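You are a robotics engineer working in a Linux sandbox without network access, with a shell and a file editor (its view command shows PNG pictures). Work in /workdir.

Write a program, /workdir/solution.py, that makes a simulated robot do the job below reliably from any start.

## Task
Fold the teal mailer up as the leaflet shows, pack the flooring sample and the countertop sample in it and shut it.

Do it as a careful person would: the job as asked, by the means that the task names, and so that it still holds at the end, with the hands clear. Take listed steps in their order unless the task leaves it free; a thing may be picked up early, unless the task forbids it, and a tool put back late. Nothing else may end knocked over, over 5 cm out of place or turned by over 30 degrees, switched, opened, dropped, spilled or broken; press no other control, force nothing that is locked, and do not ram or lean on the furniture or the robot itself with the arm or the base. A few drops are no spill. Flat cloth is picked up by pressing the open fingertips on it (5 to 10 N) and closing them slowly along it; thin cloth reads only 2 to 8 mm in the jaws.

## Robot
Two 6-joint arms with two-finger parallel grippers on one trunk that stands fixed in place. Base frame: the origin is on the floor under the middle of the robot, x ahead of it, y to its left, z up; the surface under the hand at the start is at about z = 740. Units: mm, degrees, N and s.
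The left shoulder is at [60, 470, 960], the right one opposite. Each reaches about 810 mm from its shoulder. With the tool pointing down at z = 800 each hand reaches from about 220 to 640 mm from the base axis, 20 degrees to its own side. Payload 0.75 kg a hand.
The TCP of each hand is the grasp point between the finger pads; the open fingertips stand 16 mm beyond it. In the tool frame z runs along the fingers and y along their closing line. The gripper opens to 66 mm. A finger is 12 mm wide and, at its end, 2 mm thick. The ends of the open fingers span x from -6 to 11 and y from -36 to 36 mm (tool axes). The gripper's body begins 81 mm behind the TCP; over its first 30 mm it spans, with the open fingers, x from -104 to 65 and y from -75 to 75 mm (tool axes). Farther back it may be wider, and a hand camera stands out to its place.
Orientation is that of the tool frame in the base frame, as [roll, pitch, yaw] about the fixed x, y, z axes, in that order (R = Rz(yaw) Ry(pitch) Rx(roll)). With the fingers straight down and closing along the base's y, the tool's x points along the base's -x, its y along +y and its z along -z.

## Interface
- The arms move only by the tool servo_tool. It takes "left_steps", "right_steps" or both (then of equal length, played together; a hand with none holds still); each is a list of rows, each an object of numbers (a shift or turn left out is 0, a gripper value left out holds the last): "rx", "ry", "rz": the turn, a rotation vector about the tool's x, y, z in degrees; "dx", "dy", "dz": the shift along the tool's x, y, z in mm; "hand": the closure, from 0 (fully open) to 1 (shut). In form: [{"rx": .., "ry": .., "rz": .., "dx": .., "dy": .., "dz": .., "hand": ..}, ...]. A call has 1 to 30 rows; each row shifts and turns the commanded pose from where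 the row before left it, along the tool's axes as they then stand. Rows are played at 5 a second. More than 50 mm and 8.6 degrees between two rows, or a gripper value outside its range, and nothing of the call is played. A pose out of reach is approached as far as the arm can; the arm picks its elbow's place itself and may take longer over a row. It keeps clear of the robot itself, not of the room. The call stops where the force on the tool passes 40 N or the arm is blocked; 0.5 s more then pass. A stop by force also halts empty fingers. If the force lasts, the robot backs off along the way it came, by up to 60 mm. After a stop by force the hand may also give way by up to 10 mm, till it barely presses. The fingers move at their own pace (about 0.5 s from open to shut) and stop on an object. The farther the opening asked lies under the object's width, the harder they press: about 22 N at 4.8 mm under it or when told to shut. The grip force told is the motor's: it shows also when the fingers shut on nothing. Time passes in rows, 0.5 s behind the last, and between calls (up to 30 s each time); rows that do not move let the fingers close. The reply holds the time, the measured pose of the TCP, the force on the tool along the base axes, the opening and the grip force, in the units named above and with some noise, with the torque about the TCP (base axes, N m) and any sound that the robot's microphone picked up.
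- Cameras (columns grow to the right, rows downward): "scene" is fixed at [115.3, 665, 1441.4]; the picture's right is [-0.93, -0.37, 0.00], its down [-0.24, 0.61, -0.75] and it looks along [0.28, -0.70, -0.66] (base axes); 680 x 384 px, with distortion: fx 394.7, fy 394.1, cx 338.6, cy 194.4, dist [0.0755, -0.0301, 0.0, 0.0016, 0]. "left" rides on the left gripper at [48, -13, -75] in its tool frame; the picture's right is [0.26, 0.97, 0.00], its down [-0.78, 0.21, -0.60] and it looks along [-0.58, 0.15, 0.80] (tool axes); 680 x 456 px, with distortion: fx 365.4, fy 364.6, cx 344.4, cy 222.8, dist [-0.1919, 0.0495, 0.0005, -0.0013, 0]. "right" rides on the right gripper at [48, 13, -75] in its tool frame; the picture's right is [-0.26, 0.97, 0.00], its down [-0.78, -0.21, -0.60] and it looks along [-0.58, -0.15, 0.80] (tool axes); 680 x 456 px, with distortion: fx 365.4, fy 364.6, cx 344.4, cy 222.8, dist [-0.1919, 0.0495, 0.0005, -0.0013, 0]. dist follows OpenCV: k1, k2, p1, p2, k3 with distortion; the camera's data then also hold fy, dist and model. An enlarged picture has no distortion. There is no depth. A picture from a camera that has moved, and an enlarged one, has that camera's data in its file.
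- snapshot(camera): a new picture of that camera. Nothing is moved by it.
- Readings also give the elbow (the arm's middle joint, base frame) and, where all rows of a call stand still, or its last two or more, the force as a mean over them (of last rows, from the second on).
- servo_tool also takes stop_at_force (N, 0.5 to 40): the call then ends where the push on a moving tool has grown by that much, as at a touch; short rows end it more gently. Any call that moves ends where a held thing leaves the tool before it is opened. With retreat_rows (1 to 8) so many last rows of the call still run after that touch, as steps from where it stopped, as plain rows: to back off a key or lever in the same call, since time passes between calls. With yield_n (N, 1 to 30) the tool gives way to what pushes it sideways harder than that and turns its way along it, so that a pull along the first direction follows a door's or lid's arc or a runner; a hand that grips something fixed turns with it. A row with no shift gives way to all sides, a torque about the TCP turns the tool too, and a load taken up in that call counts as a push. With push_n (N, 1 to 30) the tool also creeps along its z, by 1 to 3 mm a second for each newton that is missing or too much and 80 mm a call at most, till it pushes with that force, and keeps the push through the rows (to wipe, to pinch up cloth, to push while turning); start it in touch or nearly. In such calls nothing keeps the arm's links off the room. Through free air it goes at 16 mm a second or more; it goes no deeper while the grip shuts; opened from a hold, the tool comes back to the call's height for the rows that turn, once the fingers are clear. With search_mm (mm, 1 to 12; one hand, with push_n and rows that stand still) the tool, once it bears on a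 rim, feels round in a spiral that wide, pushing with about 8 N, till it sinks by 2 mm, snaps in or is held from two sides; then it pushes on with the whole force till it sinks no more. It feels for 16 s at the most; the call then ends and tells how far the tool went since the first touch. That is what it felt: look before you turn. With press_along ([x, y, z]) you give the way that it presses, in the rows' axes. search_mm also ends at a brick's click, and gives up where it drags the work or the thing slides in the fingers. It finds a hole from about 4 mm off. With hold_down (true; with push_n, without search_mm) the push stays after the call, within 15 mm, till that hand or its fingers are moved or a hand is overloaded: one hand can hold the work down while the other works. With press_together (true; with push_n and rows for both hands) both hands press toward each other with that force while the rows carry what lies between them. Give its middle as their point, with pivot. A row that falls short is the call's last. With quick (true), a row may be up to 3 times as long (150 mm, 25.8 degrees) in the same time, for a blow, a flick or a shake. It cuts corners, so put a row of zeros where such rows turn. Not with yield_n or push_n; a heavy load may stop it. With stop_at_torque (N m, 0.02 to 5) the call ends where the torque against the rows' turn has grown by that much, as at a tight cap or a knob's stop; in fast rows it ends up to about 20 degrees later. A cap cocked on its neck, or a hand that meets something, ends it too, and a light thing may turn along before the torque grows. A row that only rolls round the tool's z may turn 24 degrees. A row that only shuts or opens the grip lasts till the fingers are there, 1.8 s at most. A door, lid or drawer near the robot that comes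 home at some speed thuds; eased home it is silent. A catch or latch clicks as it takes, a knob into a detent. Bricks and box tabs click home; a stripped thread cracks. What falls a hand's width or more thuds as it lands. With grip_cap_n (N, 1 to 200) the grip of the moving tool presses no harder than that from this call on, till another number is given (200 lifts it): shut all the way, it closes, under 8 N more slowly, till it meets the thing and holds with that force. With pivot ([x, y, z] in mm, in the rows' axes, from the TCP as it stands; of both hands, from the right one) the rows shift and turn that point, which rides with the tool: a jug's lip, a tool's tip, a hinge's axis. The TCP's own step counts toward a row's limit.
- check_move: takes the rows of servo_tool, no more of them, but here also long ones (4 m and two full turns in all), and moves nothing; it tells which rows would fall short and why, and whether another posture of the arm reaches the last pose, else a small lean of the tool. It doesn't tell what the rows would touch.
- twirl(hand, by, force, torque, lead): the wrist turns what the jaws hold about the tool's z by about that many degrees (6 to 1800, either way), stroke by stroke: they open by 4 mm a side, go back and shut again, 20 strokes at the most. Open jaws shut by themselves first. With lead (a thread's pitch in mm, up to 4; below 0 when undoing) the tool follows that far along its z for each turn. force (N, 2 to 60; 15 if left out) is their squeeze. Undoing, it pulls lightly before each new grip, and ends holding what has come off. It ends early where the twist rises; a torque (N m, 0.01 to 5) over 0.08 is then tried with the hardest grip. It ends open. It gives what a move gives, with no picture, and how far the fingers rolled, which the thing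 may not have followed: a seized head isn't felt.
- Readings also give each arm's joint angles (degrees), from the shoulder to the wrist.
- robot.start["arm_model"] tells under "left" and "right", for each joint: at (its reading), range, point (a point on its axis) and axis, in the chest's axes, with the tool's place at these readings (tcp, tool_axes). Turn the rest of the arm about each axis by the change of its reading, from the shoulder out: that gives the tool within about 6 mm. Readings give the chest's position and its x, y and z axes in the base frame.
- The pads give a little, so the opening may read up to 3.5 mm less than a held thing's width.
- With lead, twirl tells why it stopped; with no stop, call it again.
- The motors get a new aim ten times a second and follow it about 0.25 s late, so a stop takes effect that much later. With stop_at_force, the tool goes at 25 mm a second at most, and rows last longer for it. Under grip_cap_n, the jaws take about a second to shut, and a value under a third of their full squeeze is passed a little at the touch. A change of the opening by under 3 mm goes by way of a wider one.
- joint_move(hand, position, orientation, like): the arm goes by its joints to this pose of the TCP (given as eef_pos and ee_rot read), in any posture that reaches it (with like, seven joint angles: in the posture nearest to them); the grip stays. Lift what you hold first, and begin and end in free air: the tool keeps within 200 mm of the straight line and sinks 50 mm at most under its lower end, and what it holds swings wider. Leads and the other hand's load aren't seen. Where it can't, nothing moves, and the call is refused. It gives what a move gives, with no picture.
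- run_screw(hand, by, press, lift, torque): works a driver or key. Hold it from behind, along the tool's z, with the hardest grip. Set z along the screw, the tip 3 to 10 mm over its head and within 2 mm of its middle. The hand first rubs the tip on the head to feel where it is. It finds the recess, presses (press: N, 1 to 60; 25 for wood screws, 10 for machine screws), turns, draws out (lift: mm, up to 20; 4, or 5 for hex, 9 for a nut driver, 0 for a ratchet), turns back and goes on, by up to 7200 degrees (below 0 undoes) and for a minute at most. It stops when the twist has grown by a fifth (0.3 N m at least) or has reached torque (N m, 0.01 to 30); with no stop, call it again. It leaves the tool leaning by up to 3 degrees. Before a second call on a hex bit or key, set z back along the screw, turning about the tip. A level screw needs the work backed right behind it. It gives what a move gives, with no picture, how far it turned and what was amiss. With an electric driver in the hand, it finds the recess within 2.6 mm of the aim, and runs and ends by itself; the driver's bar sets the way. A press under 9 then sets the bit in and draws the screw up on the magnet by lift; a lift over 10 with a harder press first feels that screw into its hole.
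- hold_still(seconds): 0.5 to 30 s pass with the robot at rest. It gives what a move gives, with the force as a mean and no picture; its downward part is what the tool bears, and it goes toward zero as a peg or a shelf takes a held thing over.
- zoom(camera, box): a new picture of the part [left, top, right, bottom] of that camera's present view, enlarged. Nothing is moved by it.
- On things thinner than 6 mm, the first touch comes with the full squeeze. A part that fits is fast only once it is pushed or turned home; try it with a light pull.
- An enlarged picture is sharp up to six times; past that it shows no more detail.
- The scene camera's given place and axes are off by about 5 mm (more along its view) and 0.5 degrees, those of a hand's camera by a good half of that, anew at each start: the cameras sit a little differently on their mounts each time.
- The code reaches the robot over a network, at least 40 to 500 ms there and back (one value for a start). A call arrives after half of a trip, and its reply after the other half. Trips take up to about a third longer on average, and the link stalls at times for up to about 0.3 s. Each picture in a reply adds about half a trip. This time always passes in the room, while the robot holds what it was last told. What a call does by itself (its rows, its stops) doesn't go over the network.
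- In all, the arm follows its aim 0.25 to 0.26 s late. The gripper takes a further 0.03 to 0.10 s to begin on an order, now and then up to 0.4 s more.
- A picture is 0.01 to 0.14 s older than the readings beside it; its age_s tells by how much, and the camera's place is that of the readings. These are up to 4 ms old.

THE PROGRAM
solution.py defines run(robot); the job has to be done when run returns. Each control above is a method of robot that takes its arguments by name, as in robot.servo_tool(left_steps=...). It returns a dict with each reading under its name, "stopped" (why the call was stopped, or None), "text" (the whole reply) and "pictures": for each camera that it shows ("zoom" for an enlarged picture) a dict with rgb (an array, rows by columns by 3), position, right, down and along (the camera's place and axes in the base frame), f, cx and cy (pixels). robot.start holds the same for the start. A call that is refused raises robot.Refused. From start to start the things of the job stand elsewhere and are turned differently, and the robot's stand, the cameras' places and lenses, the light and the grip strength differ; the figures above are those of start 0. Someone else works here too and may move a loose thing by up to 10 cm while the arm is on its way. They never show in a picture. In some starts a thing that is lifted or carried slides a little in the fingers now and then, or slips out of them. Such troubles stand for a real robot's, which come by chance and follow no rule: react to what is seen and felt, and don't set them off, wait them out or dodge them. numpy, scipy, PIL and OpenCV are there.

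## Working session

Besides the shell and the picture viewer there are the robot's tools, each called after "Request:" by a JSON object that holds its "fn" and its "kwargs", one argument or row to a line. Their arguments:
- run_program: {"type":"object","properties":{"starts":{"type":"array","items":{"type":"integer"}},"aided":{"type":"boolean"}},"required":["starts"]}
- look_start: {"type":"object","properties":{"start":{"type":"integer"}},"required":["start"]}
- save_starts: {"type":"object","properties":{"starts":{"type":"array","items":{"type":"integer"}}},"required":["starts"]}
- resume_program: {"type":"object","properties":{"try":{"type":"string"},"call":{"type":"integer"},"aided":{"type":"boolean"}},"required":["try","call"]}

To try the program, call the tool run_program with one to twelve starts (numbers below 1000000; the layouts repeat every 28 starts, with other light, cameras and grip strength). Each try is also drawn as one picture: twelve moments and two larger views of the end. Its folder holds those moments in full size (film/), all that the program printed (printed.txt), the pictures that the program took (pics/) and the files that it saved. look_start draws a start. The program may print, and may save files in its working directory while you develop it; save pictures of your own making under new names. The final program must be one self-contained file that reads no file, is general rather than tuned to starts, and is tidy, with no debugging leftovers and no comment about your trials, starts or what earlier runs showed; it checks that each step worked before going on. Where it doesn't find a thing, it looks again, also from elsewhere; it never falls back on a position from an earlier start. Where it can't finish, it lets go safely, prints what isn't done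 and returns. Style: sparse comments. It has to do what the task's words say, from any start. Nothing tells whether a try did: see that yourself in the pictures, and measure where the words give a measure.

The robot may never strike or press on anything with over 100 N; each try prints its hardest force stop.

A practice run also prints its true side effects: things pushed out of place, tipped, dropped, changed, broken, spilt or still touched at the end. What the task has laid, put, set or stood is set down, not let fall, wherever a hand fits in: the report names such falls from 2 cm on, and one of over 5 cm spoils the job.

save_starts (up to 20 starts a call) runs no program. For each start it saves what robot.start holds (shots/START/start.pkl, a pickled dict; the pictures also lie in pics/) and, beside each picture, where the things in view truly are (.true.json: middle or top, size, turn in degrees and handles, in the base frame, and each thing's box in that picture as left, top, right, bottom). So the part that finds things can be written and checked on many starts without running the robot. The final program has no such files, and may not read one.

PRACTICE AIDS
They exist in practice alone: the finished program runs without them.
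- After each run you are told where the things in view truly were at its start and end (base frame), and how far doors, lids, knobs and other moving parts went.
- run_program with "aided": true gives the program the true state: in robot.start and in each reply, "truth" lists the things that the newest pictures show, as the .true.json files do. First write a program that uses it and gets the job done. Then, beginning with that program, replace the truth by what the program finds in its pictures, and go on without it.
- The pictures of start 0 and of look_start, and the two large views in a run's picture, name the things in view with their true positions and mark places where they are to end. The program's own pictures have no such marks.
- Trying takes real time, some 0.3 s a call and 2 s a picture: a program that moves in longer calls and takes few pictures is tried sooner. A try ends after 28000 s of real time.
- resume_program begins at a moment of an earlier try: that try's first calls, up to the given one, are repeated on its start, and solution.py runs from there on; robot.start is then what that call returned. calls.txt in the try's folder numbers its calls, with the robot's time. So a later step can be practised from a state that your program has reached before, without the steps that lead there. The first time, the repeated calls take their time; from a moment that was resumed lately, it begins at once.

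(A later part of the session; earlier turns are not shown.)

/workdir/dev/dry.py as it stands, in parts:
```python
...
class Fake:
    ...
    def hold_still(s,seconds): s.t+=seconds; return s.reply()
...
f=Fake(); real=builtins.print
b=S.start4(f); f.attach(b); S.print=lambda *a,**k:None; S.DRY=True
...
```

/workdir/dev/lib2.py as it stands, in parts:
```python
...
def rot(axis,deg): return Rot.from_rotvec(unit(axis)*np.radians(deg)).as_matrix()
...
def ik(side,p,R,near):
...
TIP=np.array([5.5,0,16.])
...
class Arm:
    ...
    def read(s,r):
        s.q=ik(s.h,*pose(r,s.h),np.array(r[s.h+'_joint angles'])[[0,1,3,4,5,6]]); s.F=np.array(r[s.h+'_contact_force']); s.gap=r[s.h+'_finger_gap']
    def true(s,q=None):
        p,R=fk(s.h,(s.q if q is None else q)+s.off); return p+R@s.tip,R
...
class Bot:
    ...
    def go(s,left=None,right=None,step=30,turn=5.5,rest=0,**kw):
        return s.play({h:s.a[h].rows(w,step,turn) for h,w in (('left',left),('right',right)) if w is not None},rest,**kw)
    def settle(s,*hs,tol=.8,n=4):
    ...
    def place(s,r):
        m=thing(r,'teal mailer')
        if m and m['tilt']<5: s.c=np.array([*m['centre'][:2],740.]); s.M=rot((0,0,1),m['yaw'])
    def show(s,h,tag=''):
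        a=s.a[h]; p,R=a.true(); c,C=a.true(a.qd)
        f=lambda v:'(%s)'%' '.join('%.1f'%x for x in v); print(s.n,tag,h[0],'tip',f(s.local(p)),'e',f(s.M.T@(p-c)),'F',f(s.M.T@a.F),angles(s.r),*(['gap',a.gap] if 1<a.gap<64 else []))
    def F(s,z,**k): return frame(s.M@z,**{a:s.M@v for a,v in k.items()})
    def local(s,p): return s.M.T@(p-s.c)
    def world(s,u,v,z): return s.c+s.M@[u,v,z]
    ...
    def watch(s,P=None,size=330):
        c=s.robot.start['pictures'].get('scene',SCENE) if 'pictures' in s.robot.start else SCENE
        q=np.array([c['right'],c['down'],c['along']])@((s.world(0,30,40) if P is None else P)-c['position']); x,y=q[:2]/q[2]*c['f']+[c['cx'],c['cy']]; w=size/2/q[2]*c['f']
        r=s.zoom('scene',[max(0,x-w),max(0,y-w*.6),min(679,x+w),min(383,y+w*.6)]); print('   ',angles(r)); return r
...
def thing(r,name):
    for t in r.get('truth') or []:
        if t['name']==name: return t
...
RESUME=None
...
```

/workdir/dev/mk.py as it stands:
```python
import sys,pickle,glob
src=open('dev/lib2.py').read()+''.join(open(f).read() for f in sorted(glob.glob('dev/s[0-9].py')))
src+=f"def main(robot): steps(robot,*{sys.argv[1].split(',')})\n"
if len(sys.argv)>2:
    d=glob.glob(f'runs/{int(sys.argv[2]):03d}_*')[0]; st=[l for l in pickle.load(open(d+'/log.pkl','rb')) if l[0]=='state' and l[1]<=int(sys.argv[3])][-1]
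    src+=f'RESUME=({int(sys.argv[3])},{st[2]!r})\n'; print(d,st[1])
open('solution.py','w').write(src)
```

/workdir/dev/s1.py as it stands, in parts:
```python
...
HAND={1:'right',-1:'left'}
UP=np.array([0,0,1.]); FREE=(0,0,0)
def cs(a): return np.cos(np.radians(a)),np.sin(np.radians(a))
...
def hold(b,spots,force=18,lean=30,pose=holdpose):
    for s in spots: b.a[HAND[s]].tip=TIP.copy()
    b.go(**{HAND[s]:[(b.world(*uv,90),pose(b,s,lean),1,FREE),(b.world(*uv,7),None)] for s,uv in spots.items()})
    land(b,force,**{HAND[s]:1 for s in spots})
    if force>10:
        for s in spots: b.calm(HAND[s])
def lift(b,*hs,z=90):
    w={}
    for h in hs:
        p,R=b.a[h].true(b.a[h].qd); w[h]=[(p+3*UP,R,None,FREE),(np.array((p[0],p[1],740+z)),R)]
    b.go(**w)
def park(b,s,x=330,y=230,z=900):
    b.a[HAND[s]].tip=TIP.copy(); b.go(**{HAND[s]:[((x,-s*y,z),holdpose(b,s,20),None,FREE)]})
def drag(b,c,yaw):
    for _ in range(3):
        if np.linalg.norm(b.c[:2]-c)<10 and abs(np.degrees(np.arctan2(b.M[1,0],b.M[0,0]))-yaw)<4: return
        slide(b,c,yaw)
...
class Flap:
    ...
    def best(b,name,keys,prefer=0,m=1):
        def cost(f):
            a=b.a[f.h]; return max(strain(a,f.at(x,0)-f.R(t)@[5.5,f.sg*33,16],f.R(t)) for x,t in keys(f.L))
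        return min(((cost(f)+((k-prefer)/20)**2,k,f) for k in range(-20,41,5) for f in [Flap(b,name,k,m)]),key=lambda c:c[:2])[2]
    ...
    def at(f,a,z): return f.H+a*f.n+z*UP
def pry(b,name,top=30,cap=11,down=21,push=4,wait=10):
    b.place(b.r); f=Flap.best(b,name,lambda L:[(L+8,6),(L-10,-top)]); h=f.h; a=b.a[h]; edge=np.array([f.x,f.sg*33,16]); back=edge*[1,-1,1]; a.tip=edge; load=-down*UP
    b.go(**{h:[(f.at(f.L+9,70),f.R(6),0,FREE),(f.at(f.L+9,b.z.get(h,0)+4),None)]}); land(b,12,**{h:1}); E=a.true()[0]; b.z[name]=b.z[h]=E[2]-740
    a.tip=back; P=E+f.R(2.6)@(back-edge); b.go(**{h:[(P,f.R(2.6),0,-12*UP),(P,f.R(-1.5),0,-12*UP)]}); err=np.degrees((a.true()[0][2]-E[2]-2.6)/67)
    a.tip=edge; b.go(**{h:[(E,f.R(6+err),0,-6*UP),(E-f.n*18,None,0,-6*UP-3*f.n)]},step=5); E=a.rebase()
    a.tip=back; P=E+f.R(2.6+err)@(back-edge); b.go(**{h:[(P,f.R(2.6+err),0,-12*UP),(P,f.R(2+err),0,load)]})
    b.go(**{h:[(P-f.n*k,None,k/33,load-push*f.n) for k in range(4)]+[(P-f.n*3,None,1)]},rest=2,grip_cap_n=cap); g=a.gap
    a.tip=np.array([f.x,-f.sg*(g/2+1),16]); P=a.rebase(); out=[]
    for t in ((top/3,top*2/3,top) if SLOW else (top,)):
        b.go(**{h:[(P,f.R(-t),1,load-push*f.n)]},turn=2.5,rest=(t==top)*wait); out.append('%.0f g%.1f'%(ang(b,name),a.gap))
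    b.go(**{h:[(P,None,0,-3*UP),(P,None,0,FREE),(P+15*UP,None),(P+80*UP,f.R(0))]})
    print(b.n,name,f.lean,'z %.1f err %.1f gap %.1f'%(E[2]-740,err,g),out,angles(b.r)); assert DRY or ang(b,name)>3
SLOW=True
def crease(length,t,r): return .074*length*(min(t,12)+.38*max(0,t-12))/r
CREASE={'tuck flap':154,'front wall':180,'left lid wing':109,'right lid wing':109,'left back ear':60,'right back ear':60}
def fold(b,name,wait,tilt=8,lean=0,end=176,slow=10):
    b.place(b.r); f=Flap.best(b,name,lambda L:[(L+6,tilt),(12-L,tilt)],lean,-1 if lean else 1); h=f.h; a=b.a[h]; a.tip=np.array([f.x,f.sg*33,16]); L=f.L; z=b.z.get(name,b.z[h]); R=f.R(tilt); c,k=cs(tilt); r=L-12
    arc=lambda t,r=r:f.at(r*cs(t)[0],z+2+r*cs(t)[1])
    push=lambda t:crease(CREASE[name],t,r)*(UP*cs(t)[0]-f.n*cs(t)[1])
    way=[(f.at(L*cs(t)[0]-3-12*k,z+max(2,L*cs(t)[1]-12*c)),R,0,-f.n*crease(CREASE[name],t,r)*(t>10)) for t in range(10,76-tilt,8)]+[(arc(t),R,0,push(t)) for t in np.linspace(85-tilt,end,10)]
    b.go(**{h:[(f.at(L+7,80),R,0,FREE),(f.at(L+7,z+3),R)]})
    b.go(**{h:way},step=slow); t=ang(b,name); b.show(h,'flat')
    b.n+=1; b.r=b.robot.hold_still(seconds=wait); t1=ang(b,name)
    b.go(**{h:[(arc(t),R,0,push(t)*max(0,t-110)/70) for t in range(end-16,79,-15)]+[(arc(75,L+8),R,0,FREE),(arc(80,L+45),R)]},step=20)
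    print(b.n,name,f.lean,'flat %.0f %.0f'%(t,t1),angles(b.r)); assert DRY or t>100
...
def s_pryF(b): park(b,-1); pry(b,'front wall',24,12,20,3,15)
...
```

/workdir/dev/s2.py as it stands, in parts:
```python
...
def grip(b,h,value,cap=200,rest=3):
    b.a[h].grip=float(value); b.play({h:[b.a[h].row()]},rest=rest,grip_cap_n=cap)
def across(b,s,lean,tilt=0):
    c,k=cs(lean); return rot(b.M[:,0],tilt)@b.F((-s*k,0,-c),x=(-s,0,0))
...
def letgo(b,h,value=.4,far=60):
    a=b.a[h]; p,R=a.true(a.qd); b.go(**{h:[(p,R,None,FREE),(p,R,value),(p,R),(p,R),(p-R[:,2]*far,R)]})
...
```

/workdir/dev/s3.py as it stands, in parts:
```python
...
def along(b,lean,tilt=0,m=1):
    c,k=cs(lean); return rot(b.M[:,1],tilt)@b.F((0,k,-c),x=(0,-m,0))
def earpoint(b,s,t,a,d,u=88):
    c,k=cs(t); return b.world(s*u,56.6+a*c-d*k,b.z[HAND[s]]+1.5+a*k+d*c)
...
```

View /workdir/start0/pics/000_scene.png

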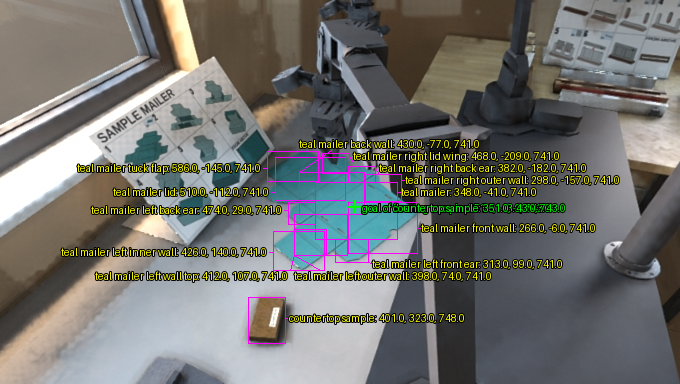

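```bash
cd /workdir; cat dev/p1.py; grep -n "HALF" -A3 dev/geo.py | head -12; cat dev/b3.py dev/mont.py; which gcc g++ cc; python3 -c "import numba" ; python3 --version
```

```text
HAND={1:'right',-1:'left'}
def cs(a): return np.cos(np.radians(a)),np.sin(np.radians(a))
def land(b,h,force=8,step=2.5):
    a=b.a[h]; p,R=a.true(a.qd)
    for k in range(1,10):
        z=a.true()[0][2]; b.go(**{h:[(p-[0,0,k*step],R)]})
        if k>1 and z-a.true()[0][2]<.45*step: break
    a.rebase(); b.press(h,(0,0,-force))
    return a.true()[0]
def hold(b,s,u,v,lean=30,force=20):
    h=HAND[s]; a=b.a[h]; c,n=cs(lean); R=b.F((-s*n,0,-c),x=(s,0,0)); a.tip=TIP.copy()
    b.go(**{h:[(b.world(u,v,90),R,0,(0,0,0)),(b.world(u,v,10),R)]}); land(b,h,force); b.calm(h); b.show(h,'hold')
def lift(b,h,z=90,out=(0,0,0)):
    a=b.a[h]; p,R=a.true(a.qd); b.go(**{h:[((p[0],p[1],p[2]+3),R,None,(0,0,0)),(np.array((p[0],p[1],740+z))+b.M@out,R)]})
def pry(b,h,H,n,length,R,top=32):
    a=b.a[h]; n=b.M@np.array(n,float); H=b.world(*H,0); up=np.array([0,0,1.])
    a.tip=np.array([5.5,34*np.sign(R[:,1]@n),16])
    b.go(**{h:[(H+n*(length+10)+up*60,R,0,(0,0,0)),(H+n*(length+10)+up*7,R)]}); H[2]=land(b,h,3)[2]; b.show(h,'table')
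    b.go(**{h:[(H+n*(length+2),R,0,-3*up-4*n),(H+n*(length-2),R,0,-3*up-11*n)]},step=4); b.show(h,'edge')
    r=(a.true()[0]-H)@n
    b.go(**{h:[(H+r*(n*c+up*s),R,0,-11*c*n-5*s*up) for c,s in map(cs,[1,2,4,6,9,*np.arange(12,top+1,5)])]},step=6); b.show(h,'pried')
    b.go(**{h:[(H+(r+10)*(n*c+up*s),R,0,(0,0,0)) for c,s in map(cs,(top,top/2,2))]},step=12); b.show(h,'let')
    return lambda th,r: H+r*(n*cs(th)[0]+up*cs(th)[1])+up
def ear(b,s):
    h=HAND[s]; c,n=cs(40); R=b.F((-s*n,0,-c),x=(0,-1,0))
    arc=pry(b,h,(s*90,88),(s,0,0),50,R)
    b.go(**{h:[(arc(2,42),R)]+[(arc(t,38),R) for t in range(10,176,11)]},step=10,rest=(10 if s>0 else 70)); b.show(h,"flat")
    b.go(**{h:[(arc(t,38),R) for t in range(160,59,-20)]+[(arc(50,60),R),(arc(60,100),R)]},step=20); b.show(h,'done')
19:HALF=[(10.5,-121.6),(90,-121.6),(90,-119),(114.5,-118.8),(140.2,-103.5),(140.2,-61),None,(143,-58),(158.3,-58),(158.3,-53.8),(226,-51.2),(226,-43),None,(226,-17),(226,17),None,(226,43),(226,51.2),(158.3,53.8),(158.3,58),(143,58),None,(140.2,61),(140.2,103.5),(114.5,118.5),(100,118.5),None,(100,129),(111,137.3),(122.5,149.5),(136.5,169),(136.5,204),(81.8,225),(81.8,231),(77,231),(77,268),(74.5,277),(70.3,283),(64.6,287.4),(56,290),(0,290)]
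20-def samples(step=4):
21-    P=[];N=[]
22:    for a,b in zip(HALF,HALF[1:]):
23-        if a is None or b is None: continue
24-        a=np.array(a,float);b=np.array(b,float);L=np.linalg.norm(b-a)
25-        if L<7: continue
import sys,pickle,glob,numpy as np
exec(open('dev/lib2.py').read())
hs=[h for h in SIDE if h[0] in sys.argv[2]]; lo,hi=int(sys.argv[3]),int(sys.argv[4])
L=pickle.load(open(glob.glob(f'runs/{int(sys.argv[1]):03d}_*')[0]+'/log.pkl','rb'))
f=lambda v,k=1:'(%s)'%' '.join('%.*f'%(k,x) for x in v)
for i,l in enumerate(L):
    if l[0]=='state' and lo<=l[1]<=hi:
        A,c,M=pickle.loads(l[2])[:3]; o=[]
        for h in hs:
            a=Arm.__new__(Arm); vars(a).update(A[h]); o+=[f(M.T@(a.true()[0]-c)),'e'+f(M.T@(a.true()[0]-a.true(a.qd)[0])),'F'+f(M.T@a.F,0),'g%.0f'%a.gap]
            if 'q' in sys.argv[2]: o+=[f(a.q,0),f(a.slack),f(a.qc-a.q)]
        print(l[1],*o,angles(L[i+1][2]) if 'n' not in sys.argv[2] else '')
import sys,glob
from PIL import Image, ImageDraw
def mont(files,out='dev/t.png',cols=3,w=680):
    ims=[Image.open(f).convert('RGB') for f in files]
    ims=[i.resize((w,int(i.height*w/i.width))) for i in ims]
    h=max(i.height for i in ims); rows=(len(ims)+cols-1)//cols
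    W=Image.new('RGB',(w*cols,h*rows))
    for k,(i,f) in enumerate(zip(ims,files)):
        ImageDraw.Draw(i).text((4,4),f.split('/')[-1][:-4],fill='red',font_size=18); W.paste(i,(w*(k%cols),h*(k//cols)))
    W.save(out)
if __name__=='__main__':
    cols=int(sys.argv[1]); w=int(sys.argv[2]); mont(sys.argv[3:],cols=cols,w=w)
Python 3.13.15which: no gcc in (/usr/local/sbin:/usr/local/bin:/usr/sbin:/usr/bin:/sbin:/bin)
which: no g++ in (/usr/local/sbin:/usr/local/bin:/usr/sbin:/usr/bin:/sbin:/bin)
which: no cc in (/usr/local/sbin:/usr/local/bin:/usr/sbin:/usr/bin:/sbin:/bin)
Traceback (most recent call last):
  File "<string>", line 1, in <module>
    import numba
ModuleNotFoundError: No module named 'numba'
```

View /workdir/runs/044_start4/film.png

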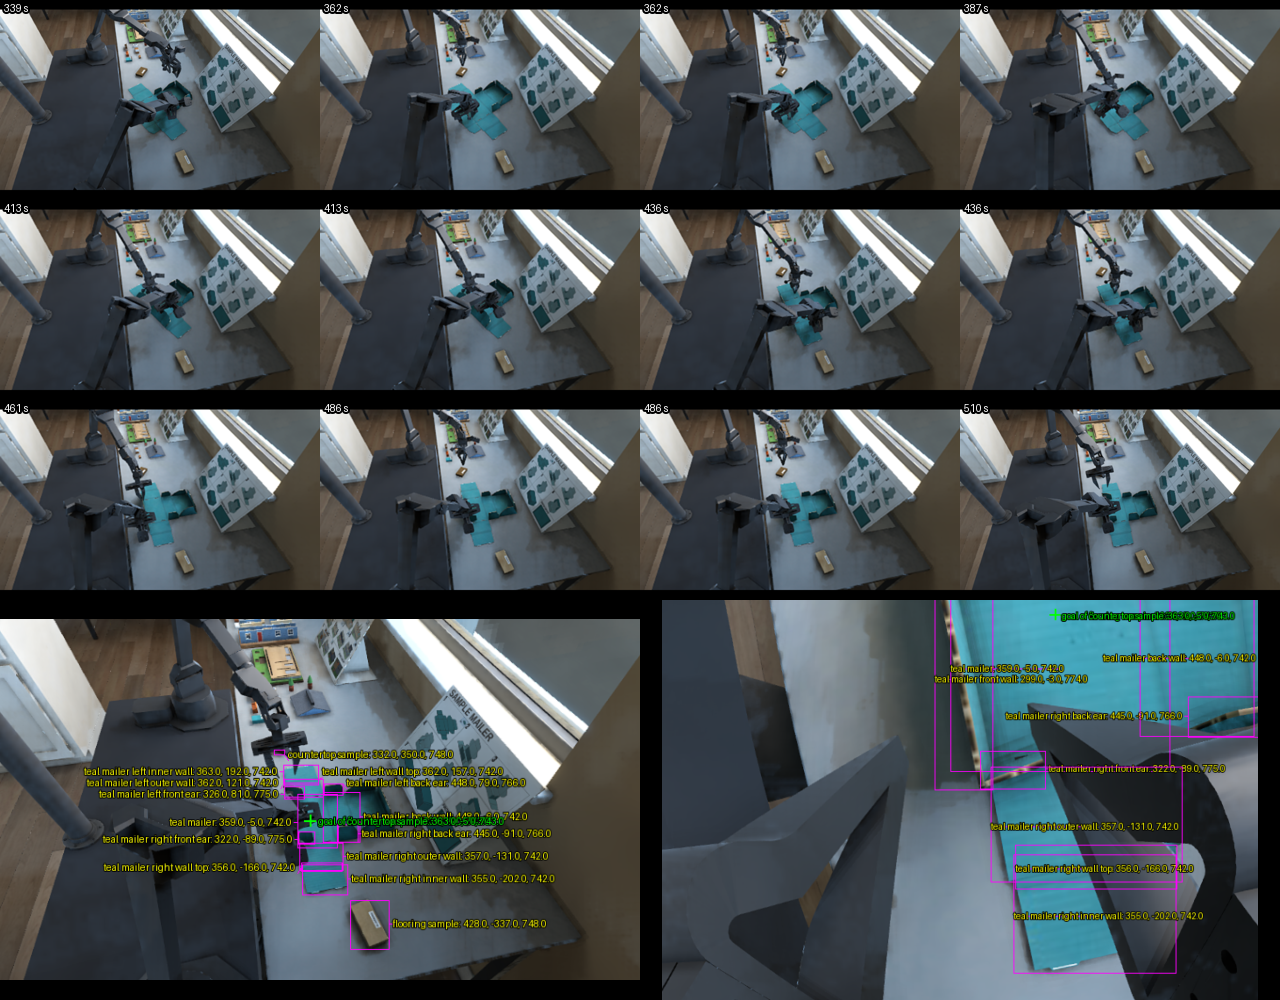

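```bash
cd /workdir
cat > dev/s4.py <<'E'
def s_dragF(b): b.place(b.r); drag(b,(332,15),-60)
def s_dragC(b): b.place(b.r); drag(b,(320,0),-90)
def s_pryIR(b): park(b,-1); pry(b,'right inner wall',30,9)
def s_pryIL(b): pry(b,'left inner wall',30,9)
E
python3 dev/mk.py dragF,pryF,foldF,dragC,earR,earL,pryIR 45 59 && python3 dev/dry.py dragF,pryF,foldF,dragC,earR,earL,pryIR
```

```text
runs/045_start4 59
dragF calls 59 67 5s 
pryF calls 67 80 17s rplate=7@71
foldF calls 80 95 34s ldq=-32@95 lq5=2@86 hands=19@81
dragC calls 95 103 7s 
earR calls 103 115 21s lplate=10@114 rplate=12@113
earL calls 115 128 22s lplate=12@126 rplate=10@127 rq5=13@117
pryIR calls 128 142 18s 
```

```bash
cd /workdir; cat > dev/s4.py <<'E'
def s_dragF(b): b.place(b.r); drag(b,(340,15),-62)
def s_dragC(b): b.place(b.r); drag(b,(335,0),-90)
def s_foldF(b): b.place(b.r); hold(b,{-1:(-40,18)},23,35,holdpose); fold(b,'front wall',10,5,lean=15,end=144,slow=2.5); lift(b,'left')
def s_pryIR(b): park(b,-1); pry(b,'right inner wall',30,9)
def s_pryIL(b): pry(b,'left inner wall',30,9)
E
python3 dev/mk.py dragF,pryF,foldF,dragC,earR,earL,pryIR 45 59 && python3 dev/dry.py dragF,pryF,foldF,dragC,earR,earL,pryIR
```

```text
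runs/045_start4 59
dragF calls 59 67 5s 
pryF calls 67 80 17s rplate=10@74
foldF calls 80 95 36s 
dragC calls 95 103 7s 
earR calls 103 115 21s lplate=15@114 rplate=16@109
earL calls 115 128 22s lplate=15@122 rplate=15@127 rq5=15@117
pryIR calls 128 142 18s 
```

Request:
{"fn": "resume_program", "kwargs": {
  "try": "045_start4",
  "call": 59,
  "aided": true
}}

```text
start 4: the program ran to its end; ended at 216 s after 41 calls; force stops 0; side effects: mailer is still touched; picture: runs/048_start4/film.png
truly, at the start (base frame, mm): teal mailer middle [339.0, 38.0, 741.0], turned -89.0 degrees; flooring sample middle [428.0, -337.0, 748.0], turned 99.0 degrees; teal mailer inside top [343.0, 38.0, 743.0], turned -89.0 degrees; countertop sample middle [332.0, 350.0, 748.0], turned 54.0 degrees; teal mailer left back ear middle [425.0, 155.0, 741.0], turned to 0.0 degrees (shut 90.0, open 0.0); teal mailer left wall top middle [337.0, 200.0, 741.0], turned to 0.0 degrees (shut 90.0, open 0.0); teal mailer left inner wall middle [336.0, 235.0, 741.0], turned to 0.0 degrees (shut 90.0, open 0.0); teal mailer left outer wall middle [337.0, 164.0, 741.0], turned to -0.0 degrees (shut 90.0, open 0.0); teal mailer left lid wing middle [514.0, 147.0, 741.0], turned to 0.0 degrees (shut 90.0, open 0.0); teal mailer right wall top middle [341.0, -124.0, 741.0], turned to 0.0 degrees (shut 90.0, open 0.0); teal mailer back wall middle [428.0, 40.0, 741.0], turned to -0.0 degrees (shut 90.0, open 0.0); teal mailer right outer wall middle [341.0, -88.0, 741.0], turned to -0.0 degrees (shut 90.0, open 0.0); teal mailer right inner wall middle [342.0, -159.0, 741.0], turned to 0.0 degrees (shut 90.0, open 0.0); teal mailer left front ear middle [250.0, 152.0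, 741.0], turned to -0.0 degrees (shut 90.0, open 0.0); teal mailer lid middle [515.0, 41.0, 741.0], turned to -0.0 degrees (shut 90.0, open 0.0); teal mailer right front ear middle [253.0, -78.0, 741.0], turned to -0.0 degrees (shut 90.0, open 0.0)
truly, at the end (base frame, mm): teal mailer middle [365.0, 40.0, 741.0], turned -59.0 degrees; flooring sample middle [428.0, -337.0, 748.0], turned 99.0 degrees; teal mailer inside top [369.0, 42.0, 743.0], turned -59.0 degrees; countertop sample middle [332.0, 350.0, 748.0], turned 54.0 degrees; teal mailer back wall middle [442.0, 85.0, 741.0], turned to 0.0 degrees (shut 90.0, open 0.0); teal mailer left back ear middle [398.0, 157.0, 766.0], turned to 102.2 degrees (shut 90.0, open 0.0); teal mailer left outer wall middle [301.0, 148.0, 742.0], turned to 0.1 degrees (shut 90.0, open 0.0); teal mailer front wall middle [289.0, -5.0, 744.0], turned to 5.2 degrees (shut 90.0, open 0.0); teal mailer right back ear middle [484.0, 11.0, 766.0], turned to 101.7 degrees (shut 90.0, open 0.0); teal mailer left wall top middle [283.0, 179.0, 742.0], turned to 0.1 degrees (shut 90.0, open 0.0); teal mailer right front ear middle [348.0, -104.0, 744.0], turned to 0.2 degrees (shut 90.0, open 0.0); teal mailer right outer wall middle [429.0, -69.0, 742.0], turned to 0.1 degrees (shut 90.0, open 0.0); teal mailer lid middle [517.0, 129.0, 742.0], turned to -0.0 degrees (shut 90.0, open 0.0); teal mailer right wall top middle [448.0, -100.0, 742.0], turned to 0.2 degrees (shut 90.0, open 0.0); teal mailer left lid wing middle [464.0, 221.0, 742.0], turned to 0.2 degrees (shut 90.0, open 0.0); teal mailer left inner wall middle [265.0, 209.0, 742.0], turned to -0.1 degrees (shut 90.0, open 0.0)
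truly, parts that move: teal mailer left back ear turns from 90 (shut) to 0 (open) degrees: 0 at the start, 0 to 107.3 on the way, 102.2 at the end; teal mailer left wall top turns from 90 (shut) to 0 (open) degrees: 0 at the start, 0 to 0.5 on the way, 0.1 at the end; teal mailer left inner wall turns from 90 (shut) to 0 (open) degrees: 0 at the start, -0.1 to 0 on the way, -0.1 at the end; teal mailer left outer wall turns from 90 (shut) to 0 (open) degrees: -0 at the start, -0.1 to 0.6 on the way, 0.1 at the end; teal mailer left lid wing turns from 90 (shut) to 0 (open) degrees: 0 at the start, 0 to 0.2 on the way, 0.2 at the end; teal mailer right wall top turns from 90 (shut) to 0 (open) degrees: 0 at the start, 0 to 0.3 on the way, 0.2 at the end; teal mailer back wall turns from 90 (shut) to 0 (open) degrees: -0 at the start, -0.2 to 0.1 on the way, 0 at the end; teal mailer right outer wall turns from 90 (shut) to 0 (open) degrees: -0 at the start, -0 to 0.5 on the way, 0.1 at the end
== dragF from call 59
67 drag M351,5,742/-66/0 lbe=102 rbe=102
75 drag M345,12,742/-62/0 lbe=102 rbe=102
== pryF from call 75
88 front wall 0 z -2.9 err -0.3 gap 64.8 ['10 g64.7', '17 g63.7', '2 g0.0'] M364,27,742/-63/0 fw=3 lbe=102 rbe=102
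== foldF from call 88
98 flat r tip (62.9 -9.4 20.6) e (7.9 4.3 -9.8) F (4.8 -12.3 2.1) M365,40,741/-59/0 fw=5 lbe=102 rbe=102
100 front wall 15 flat 5 5 M365,40,741/-59/0 fw=5 lbe=102 rbe=102
FAIL AssertionError() [('steps', 271), ('s_foldF', 318), ('fold', 253)]
real 122
```

```bash
cd /workdir
python3 - <<'E'
s=open('dev/s1.py').read()
s=s.replace("def pry(b,name,top=30,cap=11,down=21,push=4,wait=10):\n    b.place(b.r); f=Flap.best(b,name,lambda L:[(L+8,6),(L-10,-top)]);","def pry(b,name,top=30,cap=11,down=21,push=4,wait=10,m=1,rate=2.5):\n    b.place(b.r); f=Flap.best(b,name,lambda L:[(L+8,6),(L-10,-top)],0,m);")
s=s.replace("turn=2.5,rest=(t==top)*wait)","turn=2.5 if t<13 else rate,rest=(t==top)*wait)")
s=s.replace("    print(b.n,name,f.lean,'z %.1f err","    b.c=b.c+f.n*((E-f.at(f.L,0))@f.n); m=thing(b.r,'teal mailer'); print('edge ref err',m and b.local(np.array(m['centre'])))\n    print(b.n,name,f.lean,'z %.1f err")
s=s.replace("    b.place(b.r); f=Flap.best(b,name,lambda L:[(L+6,tilt)","    f=Flap.best(b,name,lambda L:[(L+6,tilt)")
s=s.replace("    way=[(f.at(L*cs(t)[0]-3-12*k,z+max(2,L*cs(t)[1]-12*c)),R,0,-f.n*crease(CREASE[name],t,r)*(t>10)) for t in range(10,76-tilt,8)]","    way=[(f.at(L*cs(t)[0]-2-12*k*min(1,t/12),z+max(0,L*cs(t)[1]-12*c)),R,0,-f.n*max(7,crease(CREASE[name],t,r))-UP*2*(t<10)) for t in range(4,76-tilt,7)]")
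s=s.replace("(f.at(L+7,z+3),R)]})\n","(f.at(L+7,z+2),R),(f.at(L+6,z),R,0,-2*UP),(f.at(L-1,z),R,0,-2*UP-3*f.n)]}); b.show(h,'edge')\n")
open('dev/s1.py','w').write(s)
s=open('dev/s4.py').read()
s=s.replace("def s_foldF(b): b.place(b.r); hold(b,{-1:(-40,18)},23,35,holdpose); fold(b,'front wall',10,5,lean=15,end=144,slow=2.5)","def s_pryF(b): park(b,-1); pry(b,'front wall',21,12,20,3,10,-1,.6)\ndef s_foldF(b): hold(b,{-1:(-40,18)},23,35,holdpose); fold(b,'front wall',10,12,lean=15,end=144,slow=2.5)")
open('dev/s4.py','w').write(s)
E
python3 dev/mk.py dragF,pryF,foldF,dragC,earR,earL,pryIR 45 59 && python3 dev/dry.py dragF,pryF,foldF,dragC,earR,earL,pryIR; python3 dev/mk.py pryF,foldF,dragC,earR,earL,pryIR 48 75
```

```text
runs/045_start4 59
dragF calls 59 67 5s 
pryF calls 67 80 17s rplate=13@74
foldF calls 80 94 30s rplate=14@88 hands=34@91
dragC calls 94 102 7s 
earR calls 102 114 21s lplate=15@113 rplate=16@108
earL calls 114 127 22s lplate=15@121 rplate=15@126 rq5=15@116
pryIR calls 127 141 18s 
runs/048_start4 75
```

Request:
{"fn": "resume_program", "kwargs": {
  "try": "048_start4",
  "call": 75,
  "aided": true
}}

```text
start 4: the program ran to its end; ended at 338 s after 86 calls; force stops 0; side effects: none; picture: runs/049_start4/film.png
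truly, at the start (base frame, mm): teal mailer middle [339.0, 38.0, 741.0], turned -89.0 degrees; flooring sample middle [428.0, -337.0, 748.0], turned 99.0 degrees; teal mailer inside top [343.0, 38.0, 743.0], turned -89.0 degrees; countertop sample middle [332.0, 350.0, 748.0], turned 54.0 degrees; teal mailer left back ear middle [425.0, 155.0, 741.0], turned to 0.0 degrees (shut 90.0, open 0.0); teal mailer left wall top middle [337.0, 200.0, 741.0], turned to 0.0 degrees (shut 90.0, open 0.0); teal mailer left inner wall middle [336.0, 235.0, 741.0], turned to 0.0 degrees (shut 90.0, open 0.0); teal mailer left outer wall middle [337.0, 164.0, 741.0], turned to -0.0 degrees (shut 90.0, open 0.0); teal mailer left lid wing middle [514.0, 147.0, 741.0], turned to 0.0 degrees (shut 90.0, open 0.0); teal mailer right wall top middle [341.0, -124.0, 741.0], turned to 0.0 degrees (shut 90.0, open 0.0); teal mailer back wall middle [428.0, 40.0, 741.0], turned to -0.0 degrees (shut 90.0, open 0.0); teal mailer right outer wall middle [341.0, -88.0, 741.0], turned to -0.0 degrees (shut 90.0, open 0.0); teal mailer right inner wall middle [342.0, -159.0, 741.0], turned to 0.0 degrees (shut 90.0, open 0.0); teal mailer left front ear middle [250.0, 152.0, 741.0], turned to -0.0 degrees (shut 90.0, open 0.0); teal mailer lid middle [515.0, 41.0, 741.0], turned to -0.0 degrees (shut 90.0, open 0.0); teal mailer right front ear middle [253.0, -78.0, 741.0], turned to -0.0 degrees (shut 90.0, open 0.0)
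truly, at the end (base frame, mm): teal mailer middle [351.0, 1.0, 742.0], turned -90.0 degrees; flooring sample middle [428.0, -337.0, 748.0], turned 99.0 degrees; countertop sample middle [332.0, 350.0, 748.0], turned 54.0 degrees; teal mailer right inner wall middle [352.0, -195.0, 747.0], turned to 10.6 degrees (shut 90.0, open 0.0); teal mailer right wall top middle [352.0, -161.0, 742.0], turned to -0.1 degrees (shut 90.0, open 0.0); teal mailer right outer wall middle [352.0, -125.0, 742.0], turned to 0.0 degrees (shut 90.0, open 0.0); teal mailer right front ear middle [315.0, -84.0, 776.0], turned to 100.4 degrees (shut 90.0, open 0.0); teal mailer right back ear middle [439.0, -83.0, 766.0], turned to 101.6 degrees (shut 90.0, open 0.0); teal mailer left inner wall middle [349.0, 198.0, 742.0], turned to -0.1 degrees (shut 90.0, open 0.0); teal mailer left wall top middle [350.0, 163.0, 742.0], turned to 0.9 degrees (shut 90.0, open 0.0); teal mailer left outer wall middle [350.0, 127.0, 742.0], turned to 0.1 degrees (shut 90.0, open 0.0); teal mailer left front ear middle [314.0, 86.0, 776.0], turned to 100.8 degrees (shut 90.0, open 0.0); teal mailer right lid wing middle [528.0, -103.0, 742.0], turned to 0.3 degrees (shut 90.0, open 0.0); teal mailer front wall middle [290.0, 1.0, 773.0], turned to 82.7 degrees (shut 90.0, open 0.0); teal mailer back wall middle [440.0, 2.0, 742.0], turned to -0.0 degrees (shut 90.0, open 0.0); teal mailer left back ear middle [438.0, 87.0, 766.0], turned to 100.3 degrees (shut 90.0, open 0.0)
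truly, parts that move: teal mailer left back ear turns from 90 (shut) to 0 (open) degrees: 0 at the start, 0 to 102.2 on the way, 100.3 at the end; teal mailer left wall top turns from 90 (shut) to 0 (open) degrees: 0 at the start, 0 to 1.1 on the way, 0.9 at the end; teal mailer left inner wall turns from 90 (shut) to 0 (open) degrees: 0 at the start, -0.1 to 0 on the way, -0.1 at the end; teal mailer left outer wall turns from 90 (shut) to 0 (open) degrees: -0 at the start, -0.1 to 0.5 on the way, 0.1 at the end; teal mailer left lid wing turns from 90 (shut) to 0 (open) degrees: 0 at the start, 0 to 0.2 on the way, 0.2 at the end; teal mailer right wall top turns from 90 (shut) to 0 (open) degrees: 0 at the start, -0.3 to 5.3 on the way, -0.1 at the end; teal mailer back wall turns from 90 (shut) to 0 (open) degrees: -0 at the start, -0.2 to 0.1 on the way, -0 at the end; teal mailer right outer wall turns from 90 (shut) to 0 (open) degrees: -0 at the start, -0.2 to 0.1 on the way, 0 at the end
e=102 rbe=102
== foldF from call 89
96 edge r tip (53.3 -121.2 -2.2) e (-1.7 -0.6 0.8) F (6.0 -14.6 12.3) M354,22,741/-61/0 fw=4 lbe=100 rbe=102
99 flat r tip (58.0 -8.5 26.9) e (3.0 5.2 -3.2) F (4.4 -13.5 8.6) M361,26,741/-58/0 fw=137 lbe=100 lfe=-4 rbe=102 rfe=-4
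101 front wall 5 flat 137 139 M361,26,741/-58/0 fw=82 lbe=100 rbe=102
== dragC from call 102
109 drag M355,1,742/-79/0 fw=82 lbe=100 lwt=1 rbe=102
116 drag M346,-4,742/-86/0 fw=82 lbe=100 lwt=1 rbe=102
123 drag M341,-2,742/-88/0 lbe=100 lwt=1 rbe=102
== earR from call 123
127 wall l tip (-40.3 -58.0 39.9) e (-0.5 0.3 -1.3) F (-2.3 -3.6 8.9) M343,-3,742/-89/0 fw=84 lbe=100 lwt=1 rbe=102 gap 1.9
129 ear r tip (110.9 -46.3 24.9) e (-1.6 4.3 -0.1) F (7.6 -3.8 2.4) M345,-1,742/-87/0 fw=84 lbe=100 lwt=1 rbe=102 rfe=59 gap 36.9
130 ear r tip (76.1 -45.2 26.0) e (-4.9 1.9 1.0) F (8.1 -4.7 1.1) M345,-2,742/-87/0 fw=84 lbe=100 lwt=1 rbe=102 rfe=116 gap 44.0
131 ear r tip (63.4 -49.3 23.4) e (0.2 3.5 -1.6) F (8.3 -4.2 4.0) M345,-2,742/-87/0 fw=84 lbe=100 lwt=1 rbe=102 rfe=143 gap 32.3
132 pinch r tip (55.1 -53.4 23.9) e (0.1 4.1 -1.1) F (-1.1 1.7 -0.6) M345,-2,742/-88/0 fw=84 lbe=100 lwt=1 rbe=102 rfe=172 gap 6.9
133 done r tip (93.3 -43.8 92.9) e (0.2 2.8 -2.1) F (0.6 0.1 -5.9) M345,-2,742/-88/0 fw=84 lbe=100 lwt=1 rbe=102 rfe=100 gap 44.0
    M344,-3,742/-88/0 fw=83 lbe=100 lwt=1 rbe=102 rfe=100
== earL from call 135
140 wall r tip (37.2 -58.2 37.9) e (0.0 -0.4 -0.4) F (1.9 -3.5 8.1) M347,-3,742/-88/0 fw=84 lbe=100 lwt=1 rbe=102 rfe=100 gap 1.9
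142 ear l tip (-108.5 -46.2 28.7) e (4.0 4.4 0.9) F (-6.6 -4.4 1.6) M349,-5,742/-90/0 fw=85 lbe=100 lfe=65 lwt=1 rbe=102 rfe=100 gap 36.8
143 ear l tip (-76.1 -44.6 29.6) e (4.8 2.5 1.8) F (-7.5 -3.0 2.4) M349,-5,742/-90/0 fw=85 lbe=100 lfe=120 lwt=1 rbe=102 rfe=100 gap 43.6
144 ear l tip (-62.2 -49.0 27.3) e (1.0 3.8 -0.5) F (-7.7 -3.8 2.9) M349,-5,742/-90/0 fw=84 lbe=100 lfe=147 lwt=1 rbe=102 rfe=100 gap 32.5
145 pinch l tip (-59.2 -50.6 26.7) e (-4.2 6.9 -1.0) F (-8.5 1.5 3.3) M350,-6,742/-91/0 fw=85 lbe=100 lfe=172 lwt=1 rbe=102 rfe=100 gap 6.0
146 done l tip (-91.7 -42.0 98.5) e (1.4 4.6 0.7) F (-0.3 -0.7 -4.7) M350,-6,742/-91/0 fw=84 lbe=100 lfe=101 lwt=1 rbe=102 rfe=100 gap 44.6
    M350,-6,742/-90/0 fw=83 lbe=100 lfe=101 lwt=1 rbe=102 rfe=100
== pryIR from call 148
edge ref err [-5.6  1.   2. ]
161 right inner wall 0 z -3.0 err 0.0 gap 64.9 ['11 g64.4', '18 g64.2', '30 g63.7'] M351,1,742/-90/0 fw=83 lfe=101 lwt=1 rbe=102 rfe=100 riw=11
== end 161
real 286
```

```bash
cd /workdir
cat > dev/s5.py <<'E'
def upright(b,s,lean): return across(b,s,lean,8)
def haul(b,s,start,end,lean,keep=False,up=33,out=36):
    b.place(b.r); h=HAND[s]; a=b.a[h]; a.tip=np.array([5.5,0,0]); at=lambda t:earpoint(b,s,t,up,out,88); R=lambda t:along(b,lean+t-end,0,-1); z=R(start)[:,2]
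    b.go(**{h:[(at(start)+30*UP-z*45,R(start),.55,FREE),(at(start)-z*45,None),(at(start),None)]}); b.settle(h); grip(b,h,1); b.show(h,'pinch')
    off=a.true()[0]-at(start); n=b.M[:,1]
    def load(t):
        r=b.local(at(t))-[0,56.6,0]; return .6*crease(186,t,50)*(UP*r[1]-n*r[2])/50-UP*np.interp(t,(70,90),(0,6))
    for ks in np.array_split(np.linspace(start,end,13)[1:],3):
        b.go(**{h:[(at(k)+off,R(k),1,load(k)) for k in ks]},step=2.5,turn=1.7); b.show(h,'raise')
    if keep: return
    b.n+=1; b.r=b.robot.hold_still(seconds=4); rest=.65*(end-12)
    b.go(**{h:[(at(t)+off,R(t),1,load(t)*(t-rest)/(end-rest)) for t in np.linspace(end,rest+10,4)[1:]]},step=5); letgo(b,h,.55,45); b.show(h,'off')
def s_raise(b):
    b.place(b.r); hold(b,{1:(35,-12)},22,20,upright); haul(b,-1,0,58,38); haul(b,-1,30,92,38,True); lift(b,'right',z=120); b.show('left','alone'); b.watch()
def roll(b,s,lean=12):
    b.place(b.r); h=HAND[s]; a=b.a[h]; a.tip=TIP.copy(); z0=b.z[h]; n=s*b.M[:,0]
    def at(u,z,beta,g=0,F=(0,0)):
        R=rot(b.M[:,1],s*beta)@along(b,lean,0,-1); c,k=cs(beta)
        return b.world(s*(u+g/2*c),2,z0+z-g/2*k),R,1-g/66,-F[0]*n-F[1]*UP
    b.go(**{h:[at(240,110,30),at(240,20,42),at(238,1,42),at(230,0,42,0,(0,2))]}); b.show(h,'start')
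    for way in ([at(221,0,42,0,(4,1)),at(213,18,42,0,(4,0)),at(195,26,42,0,(4,0))],[at(150,28,42,0,(4,0)),at(125,38,42,0,(4,0))],[at(98,48,40,0,(7,0))]):
        b.go(**{h:way},step=4); b.show(h,'lift')
    b.place(b.r); b.watch()
    for way in ([at(98,80,38,10,(5,0)),at(80,88,35,42,(5,2))],[at(66,80,32,42,(5,4))],[at(59,68,28,42,(6,6))]):
        b.go(**{h:way},step=4); b.show(h,'over')
    b.place(b.r); b.watch()
    for way in ([at(56,52,14,40,(6,6))],[at(55,22,0,40,(6,6))],[at(70,22,0,25,(4,2))],[at(80,22,0,15,(2,2))],[(*at(85,22,0,10)[:2],1,FREE)]):
        b.go(**{h:way},step=3,rest=2); b.show(h,'staple')
    b.watch(); letgo(b,h,.6,80); b.show(h,'off')
def s_rollR(b): roll(b,1)
E
python3 dev/mk.py raise,rollR 49 161 && python3 dev/dry.py raise,rollR
```

```text
runs/049_start4 161
raise calls 161 184 40s llow=30@182 hands=23@182 lreach=-3@170 llim2=1@170
rollR calls 184 202 36s rdq=-3@185 rlim6=-8@191 rq5=12@192 llow=30@185 rlow=15@185 hands=15@197
```

```bash
cd /workdir; cat > dev/t1.py <<'E'
import sys; sys.path.insert(0,'.'); from solution import *
class B: pass
b=B(); b.M=rot(UP,-90); b.F=lambda z,**k:Bot.F(b,z,**k)
for x in (320,360):
  for u,z in ((230,0),(96,50)):
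    for lean in (-10,0,12):
        o=[]
        for beta in (0,15,30,42):
            R=rot(b.M[:,1],beta)@along(b,lean,0,1); p=np.array([x,-u,740+z])-R@TIP; q=ik('right',p,R,np.array([40,30,70,0,60,60.])); o.append('%4.0f%4.0f%4.0f'%tuple(q[3:]))
        print(x,u,lean,' | '.join(o))
E
python3 dev/t1.py
```

```text
320 230 -10    9  46  32 |   30  38   5 |   57  38 -28 |   72  46 -50
320 230 0    0  35  42 |   32  24   6 |   75  28 -43 |   92  39 -67
320 230 12  -22  24  67 |   32   7  11 |  -60 -21  98 |  -56 -38  87
320 96 -10    9  64  47 |   23  49  30 |   48  41   2 |   70  42 -24
320 96 0    0  55  55 |   16  38  38 |   51  27   2 |   86  31 -36
320 96 12  -14  46  69 |   -4  25  60 |   58  10  -2 |  -58 -21 113
360 230 -10    7  50  30 |   27  42   6 |   51  42 -23 |   66  48 -43
360 230 0    0  39  38 |   28  28   7 |   65  30 -35 |   83  40 -58
360 230 12  -19  26  59 |   27  11  11 |  -77 -20 112 |  -67 -36  96
360 96 -10    8  68  44 |   22  54  29 |   44  45   4 |   64  45 -19
360 96 0    0  58  51 |   16  42  35 |   46  32   4 |   77  33 -29
360 96 12  -13  48  64 |   -0  28  52 |   51  14   2 |  -73 -22 125
```

```bash
cd /workdir; python3 - <<'E'
s=open('dev/s5.py').read()
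i=s.index('def roll'); 
s=s[:i]+'''def sidepose(b,s,lean=7,v=-10):
    def at(u,z,beta,g=66,F=(0,0),k=0):
        R=rot(b.M[:,1],s*beta)@along(b,lean,0,-1)@rot(UP,-s*max(0,beta-15)*.8); c,n=cs(beta); k=(k-.5)*g
        return b.world(s*(u+k*c),v,b.z[HAND[s]]+z-k*n),R,1-g/66,-F[0]*s*b.M[:,0]-F[1]*UP
    return at
def phase1(b,s):
    b.place(b.r); h=HAND[s]; b.a[h].tip=TIP.copy(); at=sidepose(b,s)
    b.go(**{h:[at(238,110,20),at(238,20,27),at(236,1,27),at(230,0,27,66,(0,2))]}); b.show(h,'start')
    for way in ([at(220,0,27,66,(4,1)),at(212,20,27,66,(4,0)),at(195,34,27,66,(4,0))],[at(155,40,27,66,(4,0))],[at(125,42,27,66,(4,0))],[at(96,48,27,66,(7,0))]):
        b.go(**{h:way},step=4); b.show(h,'lift')
    b.watch(); b.n+=1; b.r=b.robot.hold_still(seconds=4)
    b.go(**{h:[at(150,60,27),at(165,130,20)]},step=15); b.show(h,'up')
def phase2(b,s):
    b.place(b.r); h=HAND[s]; at=sidepose(b,s); I=lambda u,z,beta,g,F=(0,0):at(u,z,beta,g,F,1)
    b.go(**{h:[I(170,130,25,42),I(165,85,25,42)]})
    for way in ([I(110,85,25,42,(4,0))],[I(85,86,25,42,(5,2))],[I(68,79,25,42,(5,4))],[I(59,68,25,42,(6,6))]):
        b.go(**{h:way},step=4); b.show(h,'over')
    b.place(b.r); b.watch()
    for way in ([I(56,52,14,40,(6,6))],[I(55,22,0,40,(6,6))],[I(70,22,0,25,(4,2))],[I(80,22,0,15,(2,2))],[(*I(85,22,0,10)[:2],1,FREE)]):
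        b.go(**{h:way},step=3,rest=2); b.show(h,'staple')
    b.watch(); letgo(b,h,.6,80); b.show(h,'off')
def s_p1R(b): phase1(b,1)
def s_p2R(b): phase2(b,1)
'''
s=s.replace("R=lambda t:along(b,lean+t-end,0,-1)","R=lambda t:along(b,lean+(t-end)*.85,s*8,-1)").replace("earpoint(b,s,t,up,out,88)","earpoint(b,s,t,up,out,91)")
open('dev/s5.py','w').write(s)
E
python3 dev/mk.py raise,p1R,p2R 49 161 && python3 dev/dry.py raise,p1R,p2R
```

```text
runs/049_start4 161
raise calls 161 184 38s llow=25@182
p1R calls 184 197 49s rlim6=-3@190 llow=25@185
p2R calls 197 214 37s rlim6=-3@200 llow=25@198 hands=28@209
```

```bash
cd /workdir; sed -i 's/rot(UP,-s\*max(0,beta-15)\*.8)/rot(UP,s*max(0,beta-15)*.8)/; s/haul(b,-1,30,92,38,True)/haul(b,-1,30,92,32,True)/' dev/s5.py; python3 dev/mk.py raise,p1R,p2R 49 161 && python3 dev/dry.py raise,p1R,p2R
```

```text
runs/049_start4 161
raise calls 161 184 38s 
p1R calls 184 197 49s rlim6=-8@189
p2R calls 197 210 14s rlim6=9@198 hands=26@205
```

```bash
cd /workdir; cat > dev/t1.py <<'E'
import sys; sys.path.insert(0,'.'); from solution import *
class B: pass
b=B(); b.M=rot(UP,-90); b.F=lambda z,**k:Bot.F(b,z,**k)
for u,z in ((238,0),(200,30),(150,40),(96,50)):
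        o=[]
        for lean,beta in ((7,0),(7,15),(7,20),(7,27),(0,27),(-8,27),(-8,35)):
            R=rot(b.M[:,1],beta)@along(b,lean,0,1); p=np.array([335,-u-30,740+z+15])-R@TIP; q=ik('right',p,R,np.array([40,30,70,0,60,60.])); o.append('%4.0f%4.0f%4.0f'%tuple(q[3:]))
        print(u,' | '.join(o))
E
python3 dev/t1.py
```

```text
238   -9  28  46 |   33  17   0 |   54  18 -23 |   77  22 -49 |   59  30 -33 |   48  39 -24 |   59  43 -39
200   -8  36  50 |   20  23  19 |   37  21   1 |   62  22 -26 |   52  31 -18 |   45  41 -13 |   57  44 -29
150   -8  42  54 |   14  27  32 |   27  23  18 |   53  21  -9 |   47  31  -5 |   43  41  -4 |   57  42 -20
96   -7  49  58 |    9  31  43 |   19  26  32 |   41  22  10 |   41  31   8 |   41  42   7 |   56  41 -10
```

```bash
cd /workdir; python3 - <<'E'
s=open('dev/s5.py').read()
s=s.replace("def sidepose(b,s,lean=7,v=-10):","def sidepose(b,s,lean,v,twist):").replace("rot(UP,s*max(0,beta-15)*.8)","rot(UP,s*twist*min(1,beta/25))")
s=s.replace("b.a[h].tip=TIP.copy(); at=sidepose(b,s)","b.a[h].tip=TIP.copy(); at=sidepose(b,s,0,-16,12)").replace("h=HAND[s]; at=sidepose(b,s);","h=HAND[s]; at=sidepose(b,s,8,-5,-12);")
s=s.replace(",27",",31").replace("at(238,110,20)","at(238,110,31)").replace("at(165,130,20)","at(175,150,31)").replace("I(170,130,25,42)","I(175,160,22,42)").replace(",25,42",",22,42")
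open('dev/s5.py','w').write(s)
E
python3 dev/mk.py raise,p1R,p2R 49 161 && python3 dev/dry.py raise,p1R,p2R; sed -i 's/rot(UP,s\*twist/rot(UP,-s*twist/' dev/s5.py;  python3 dev/mk.py raise,p1R,p2R 49 161 && python3 dev/dry.py raise,p1R,p2R
```

```text
runs/049_start4 161
raise calls 161 184 38s 
p1R calls 184 197 49s rlim6=-3@189
p2R calls 197 210 15s rlim6=1@198 hands=27@205
runs/049_start4 161
raise calls 161 184 38s 
p1R calls 184 194 31s rlim6=-3@189
p2R calls 194 207 15s rlim6=6@195 hands=27@202
```

```bash
cd /workdir; cat > dev/t1.py <<'E'
import sys; sys.path.insert(0,'.'); from solution import *
class B: pass
b=B(); b.M=rot(UP,-90); b.F=lambda z,**k:Bot.F(b,z,**k); b.z={'right':0}; b.c=np.array([351,0,740.]); b.world=lambda *a:Bot.world(b,*a)
for cfg,beta in (((0,-16,12),31),((0,-16,-12),31),((0,-16,25),31),((8,-5,-12),22),((8,-5,12),22)):
    at=sidepose(b,1,*cfg); o=[]
    for u,z in ((238,110),(238,0),(200,30),(150,40),(96,50)):
        p,R=at(u,z,beta)[:2]; q=ik('right',p-R@TIP,R,np.array([40,30,70,0,60,60.])); o.append('%4.0f%4.0f%5.0f'%tuple(q[3:]))
    print(cfg,' | '.join(o))
E
python3 dev/t1.py
```

```text
(0, -16, 12)   44  40  164 |   71  29  132 |   61  29  149 |   55  28  163 |   46  29  177
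(0, -16, -12)   44  41  189 |   71  28  157 |   61  29  174 |   54  28  187 |   46  29  202
(0, -16, 25)   44  40  151 |   71  29  119 |   61  29  136 |   55  28  149 |   46  29  164
(8, -5, -12)   24  32  210 |   57  15  174 |   36  19  202 |   24  22  219 |   15  26  232
(8, -5, 12)   24  32  188 |   58  15  152 |   36  18  180 |   24  21  197 |   15  26  211
```

```bash
cd /workdir; sed -i 's/sidepose(b,s,0,-16,12)/sidepose(b,s,0,-14,22)/' dev/s5.py;  python3 dev/mk.py raise,p1R,p2R 49 161 && python3 dev/dry.py raise,p1R,p2R; python3 dev/mk.py raise,p1R 49 161
```

```text
runs/049_start4 161
raise calls 161 184 38s 
p1R calls 184 192 18s rlim6=1@192
p2R calls 192 207 26s rlim6=7@193 hands=27@202
runs/049_start4 161
```

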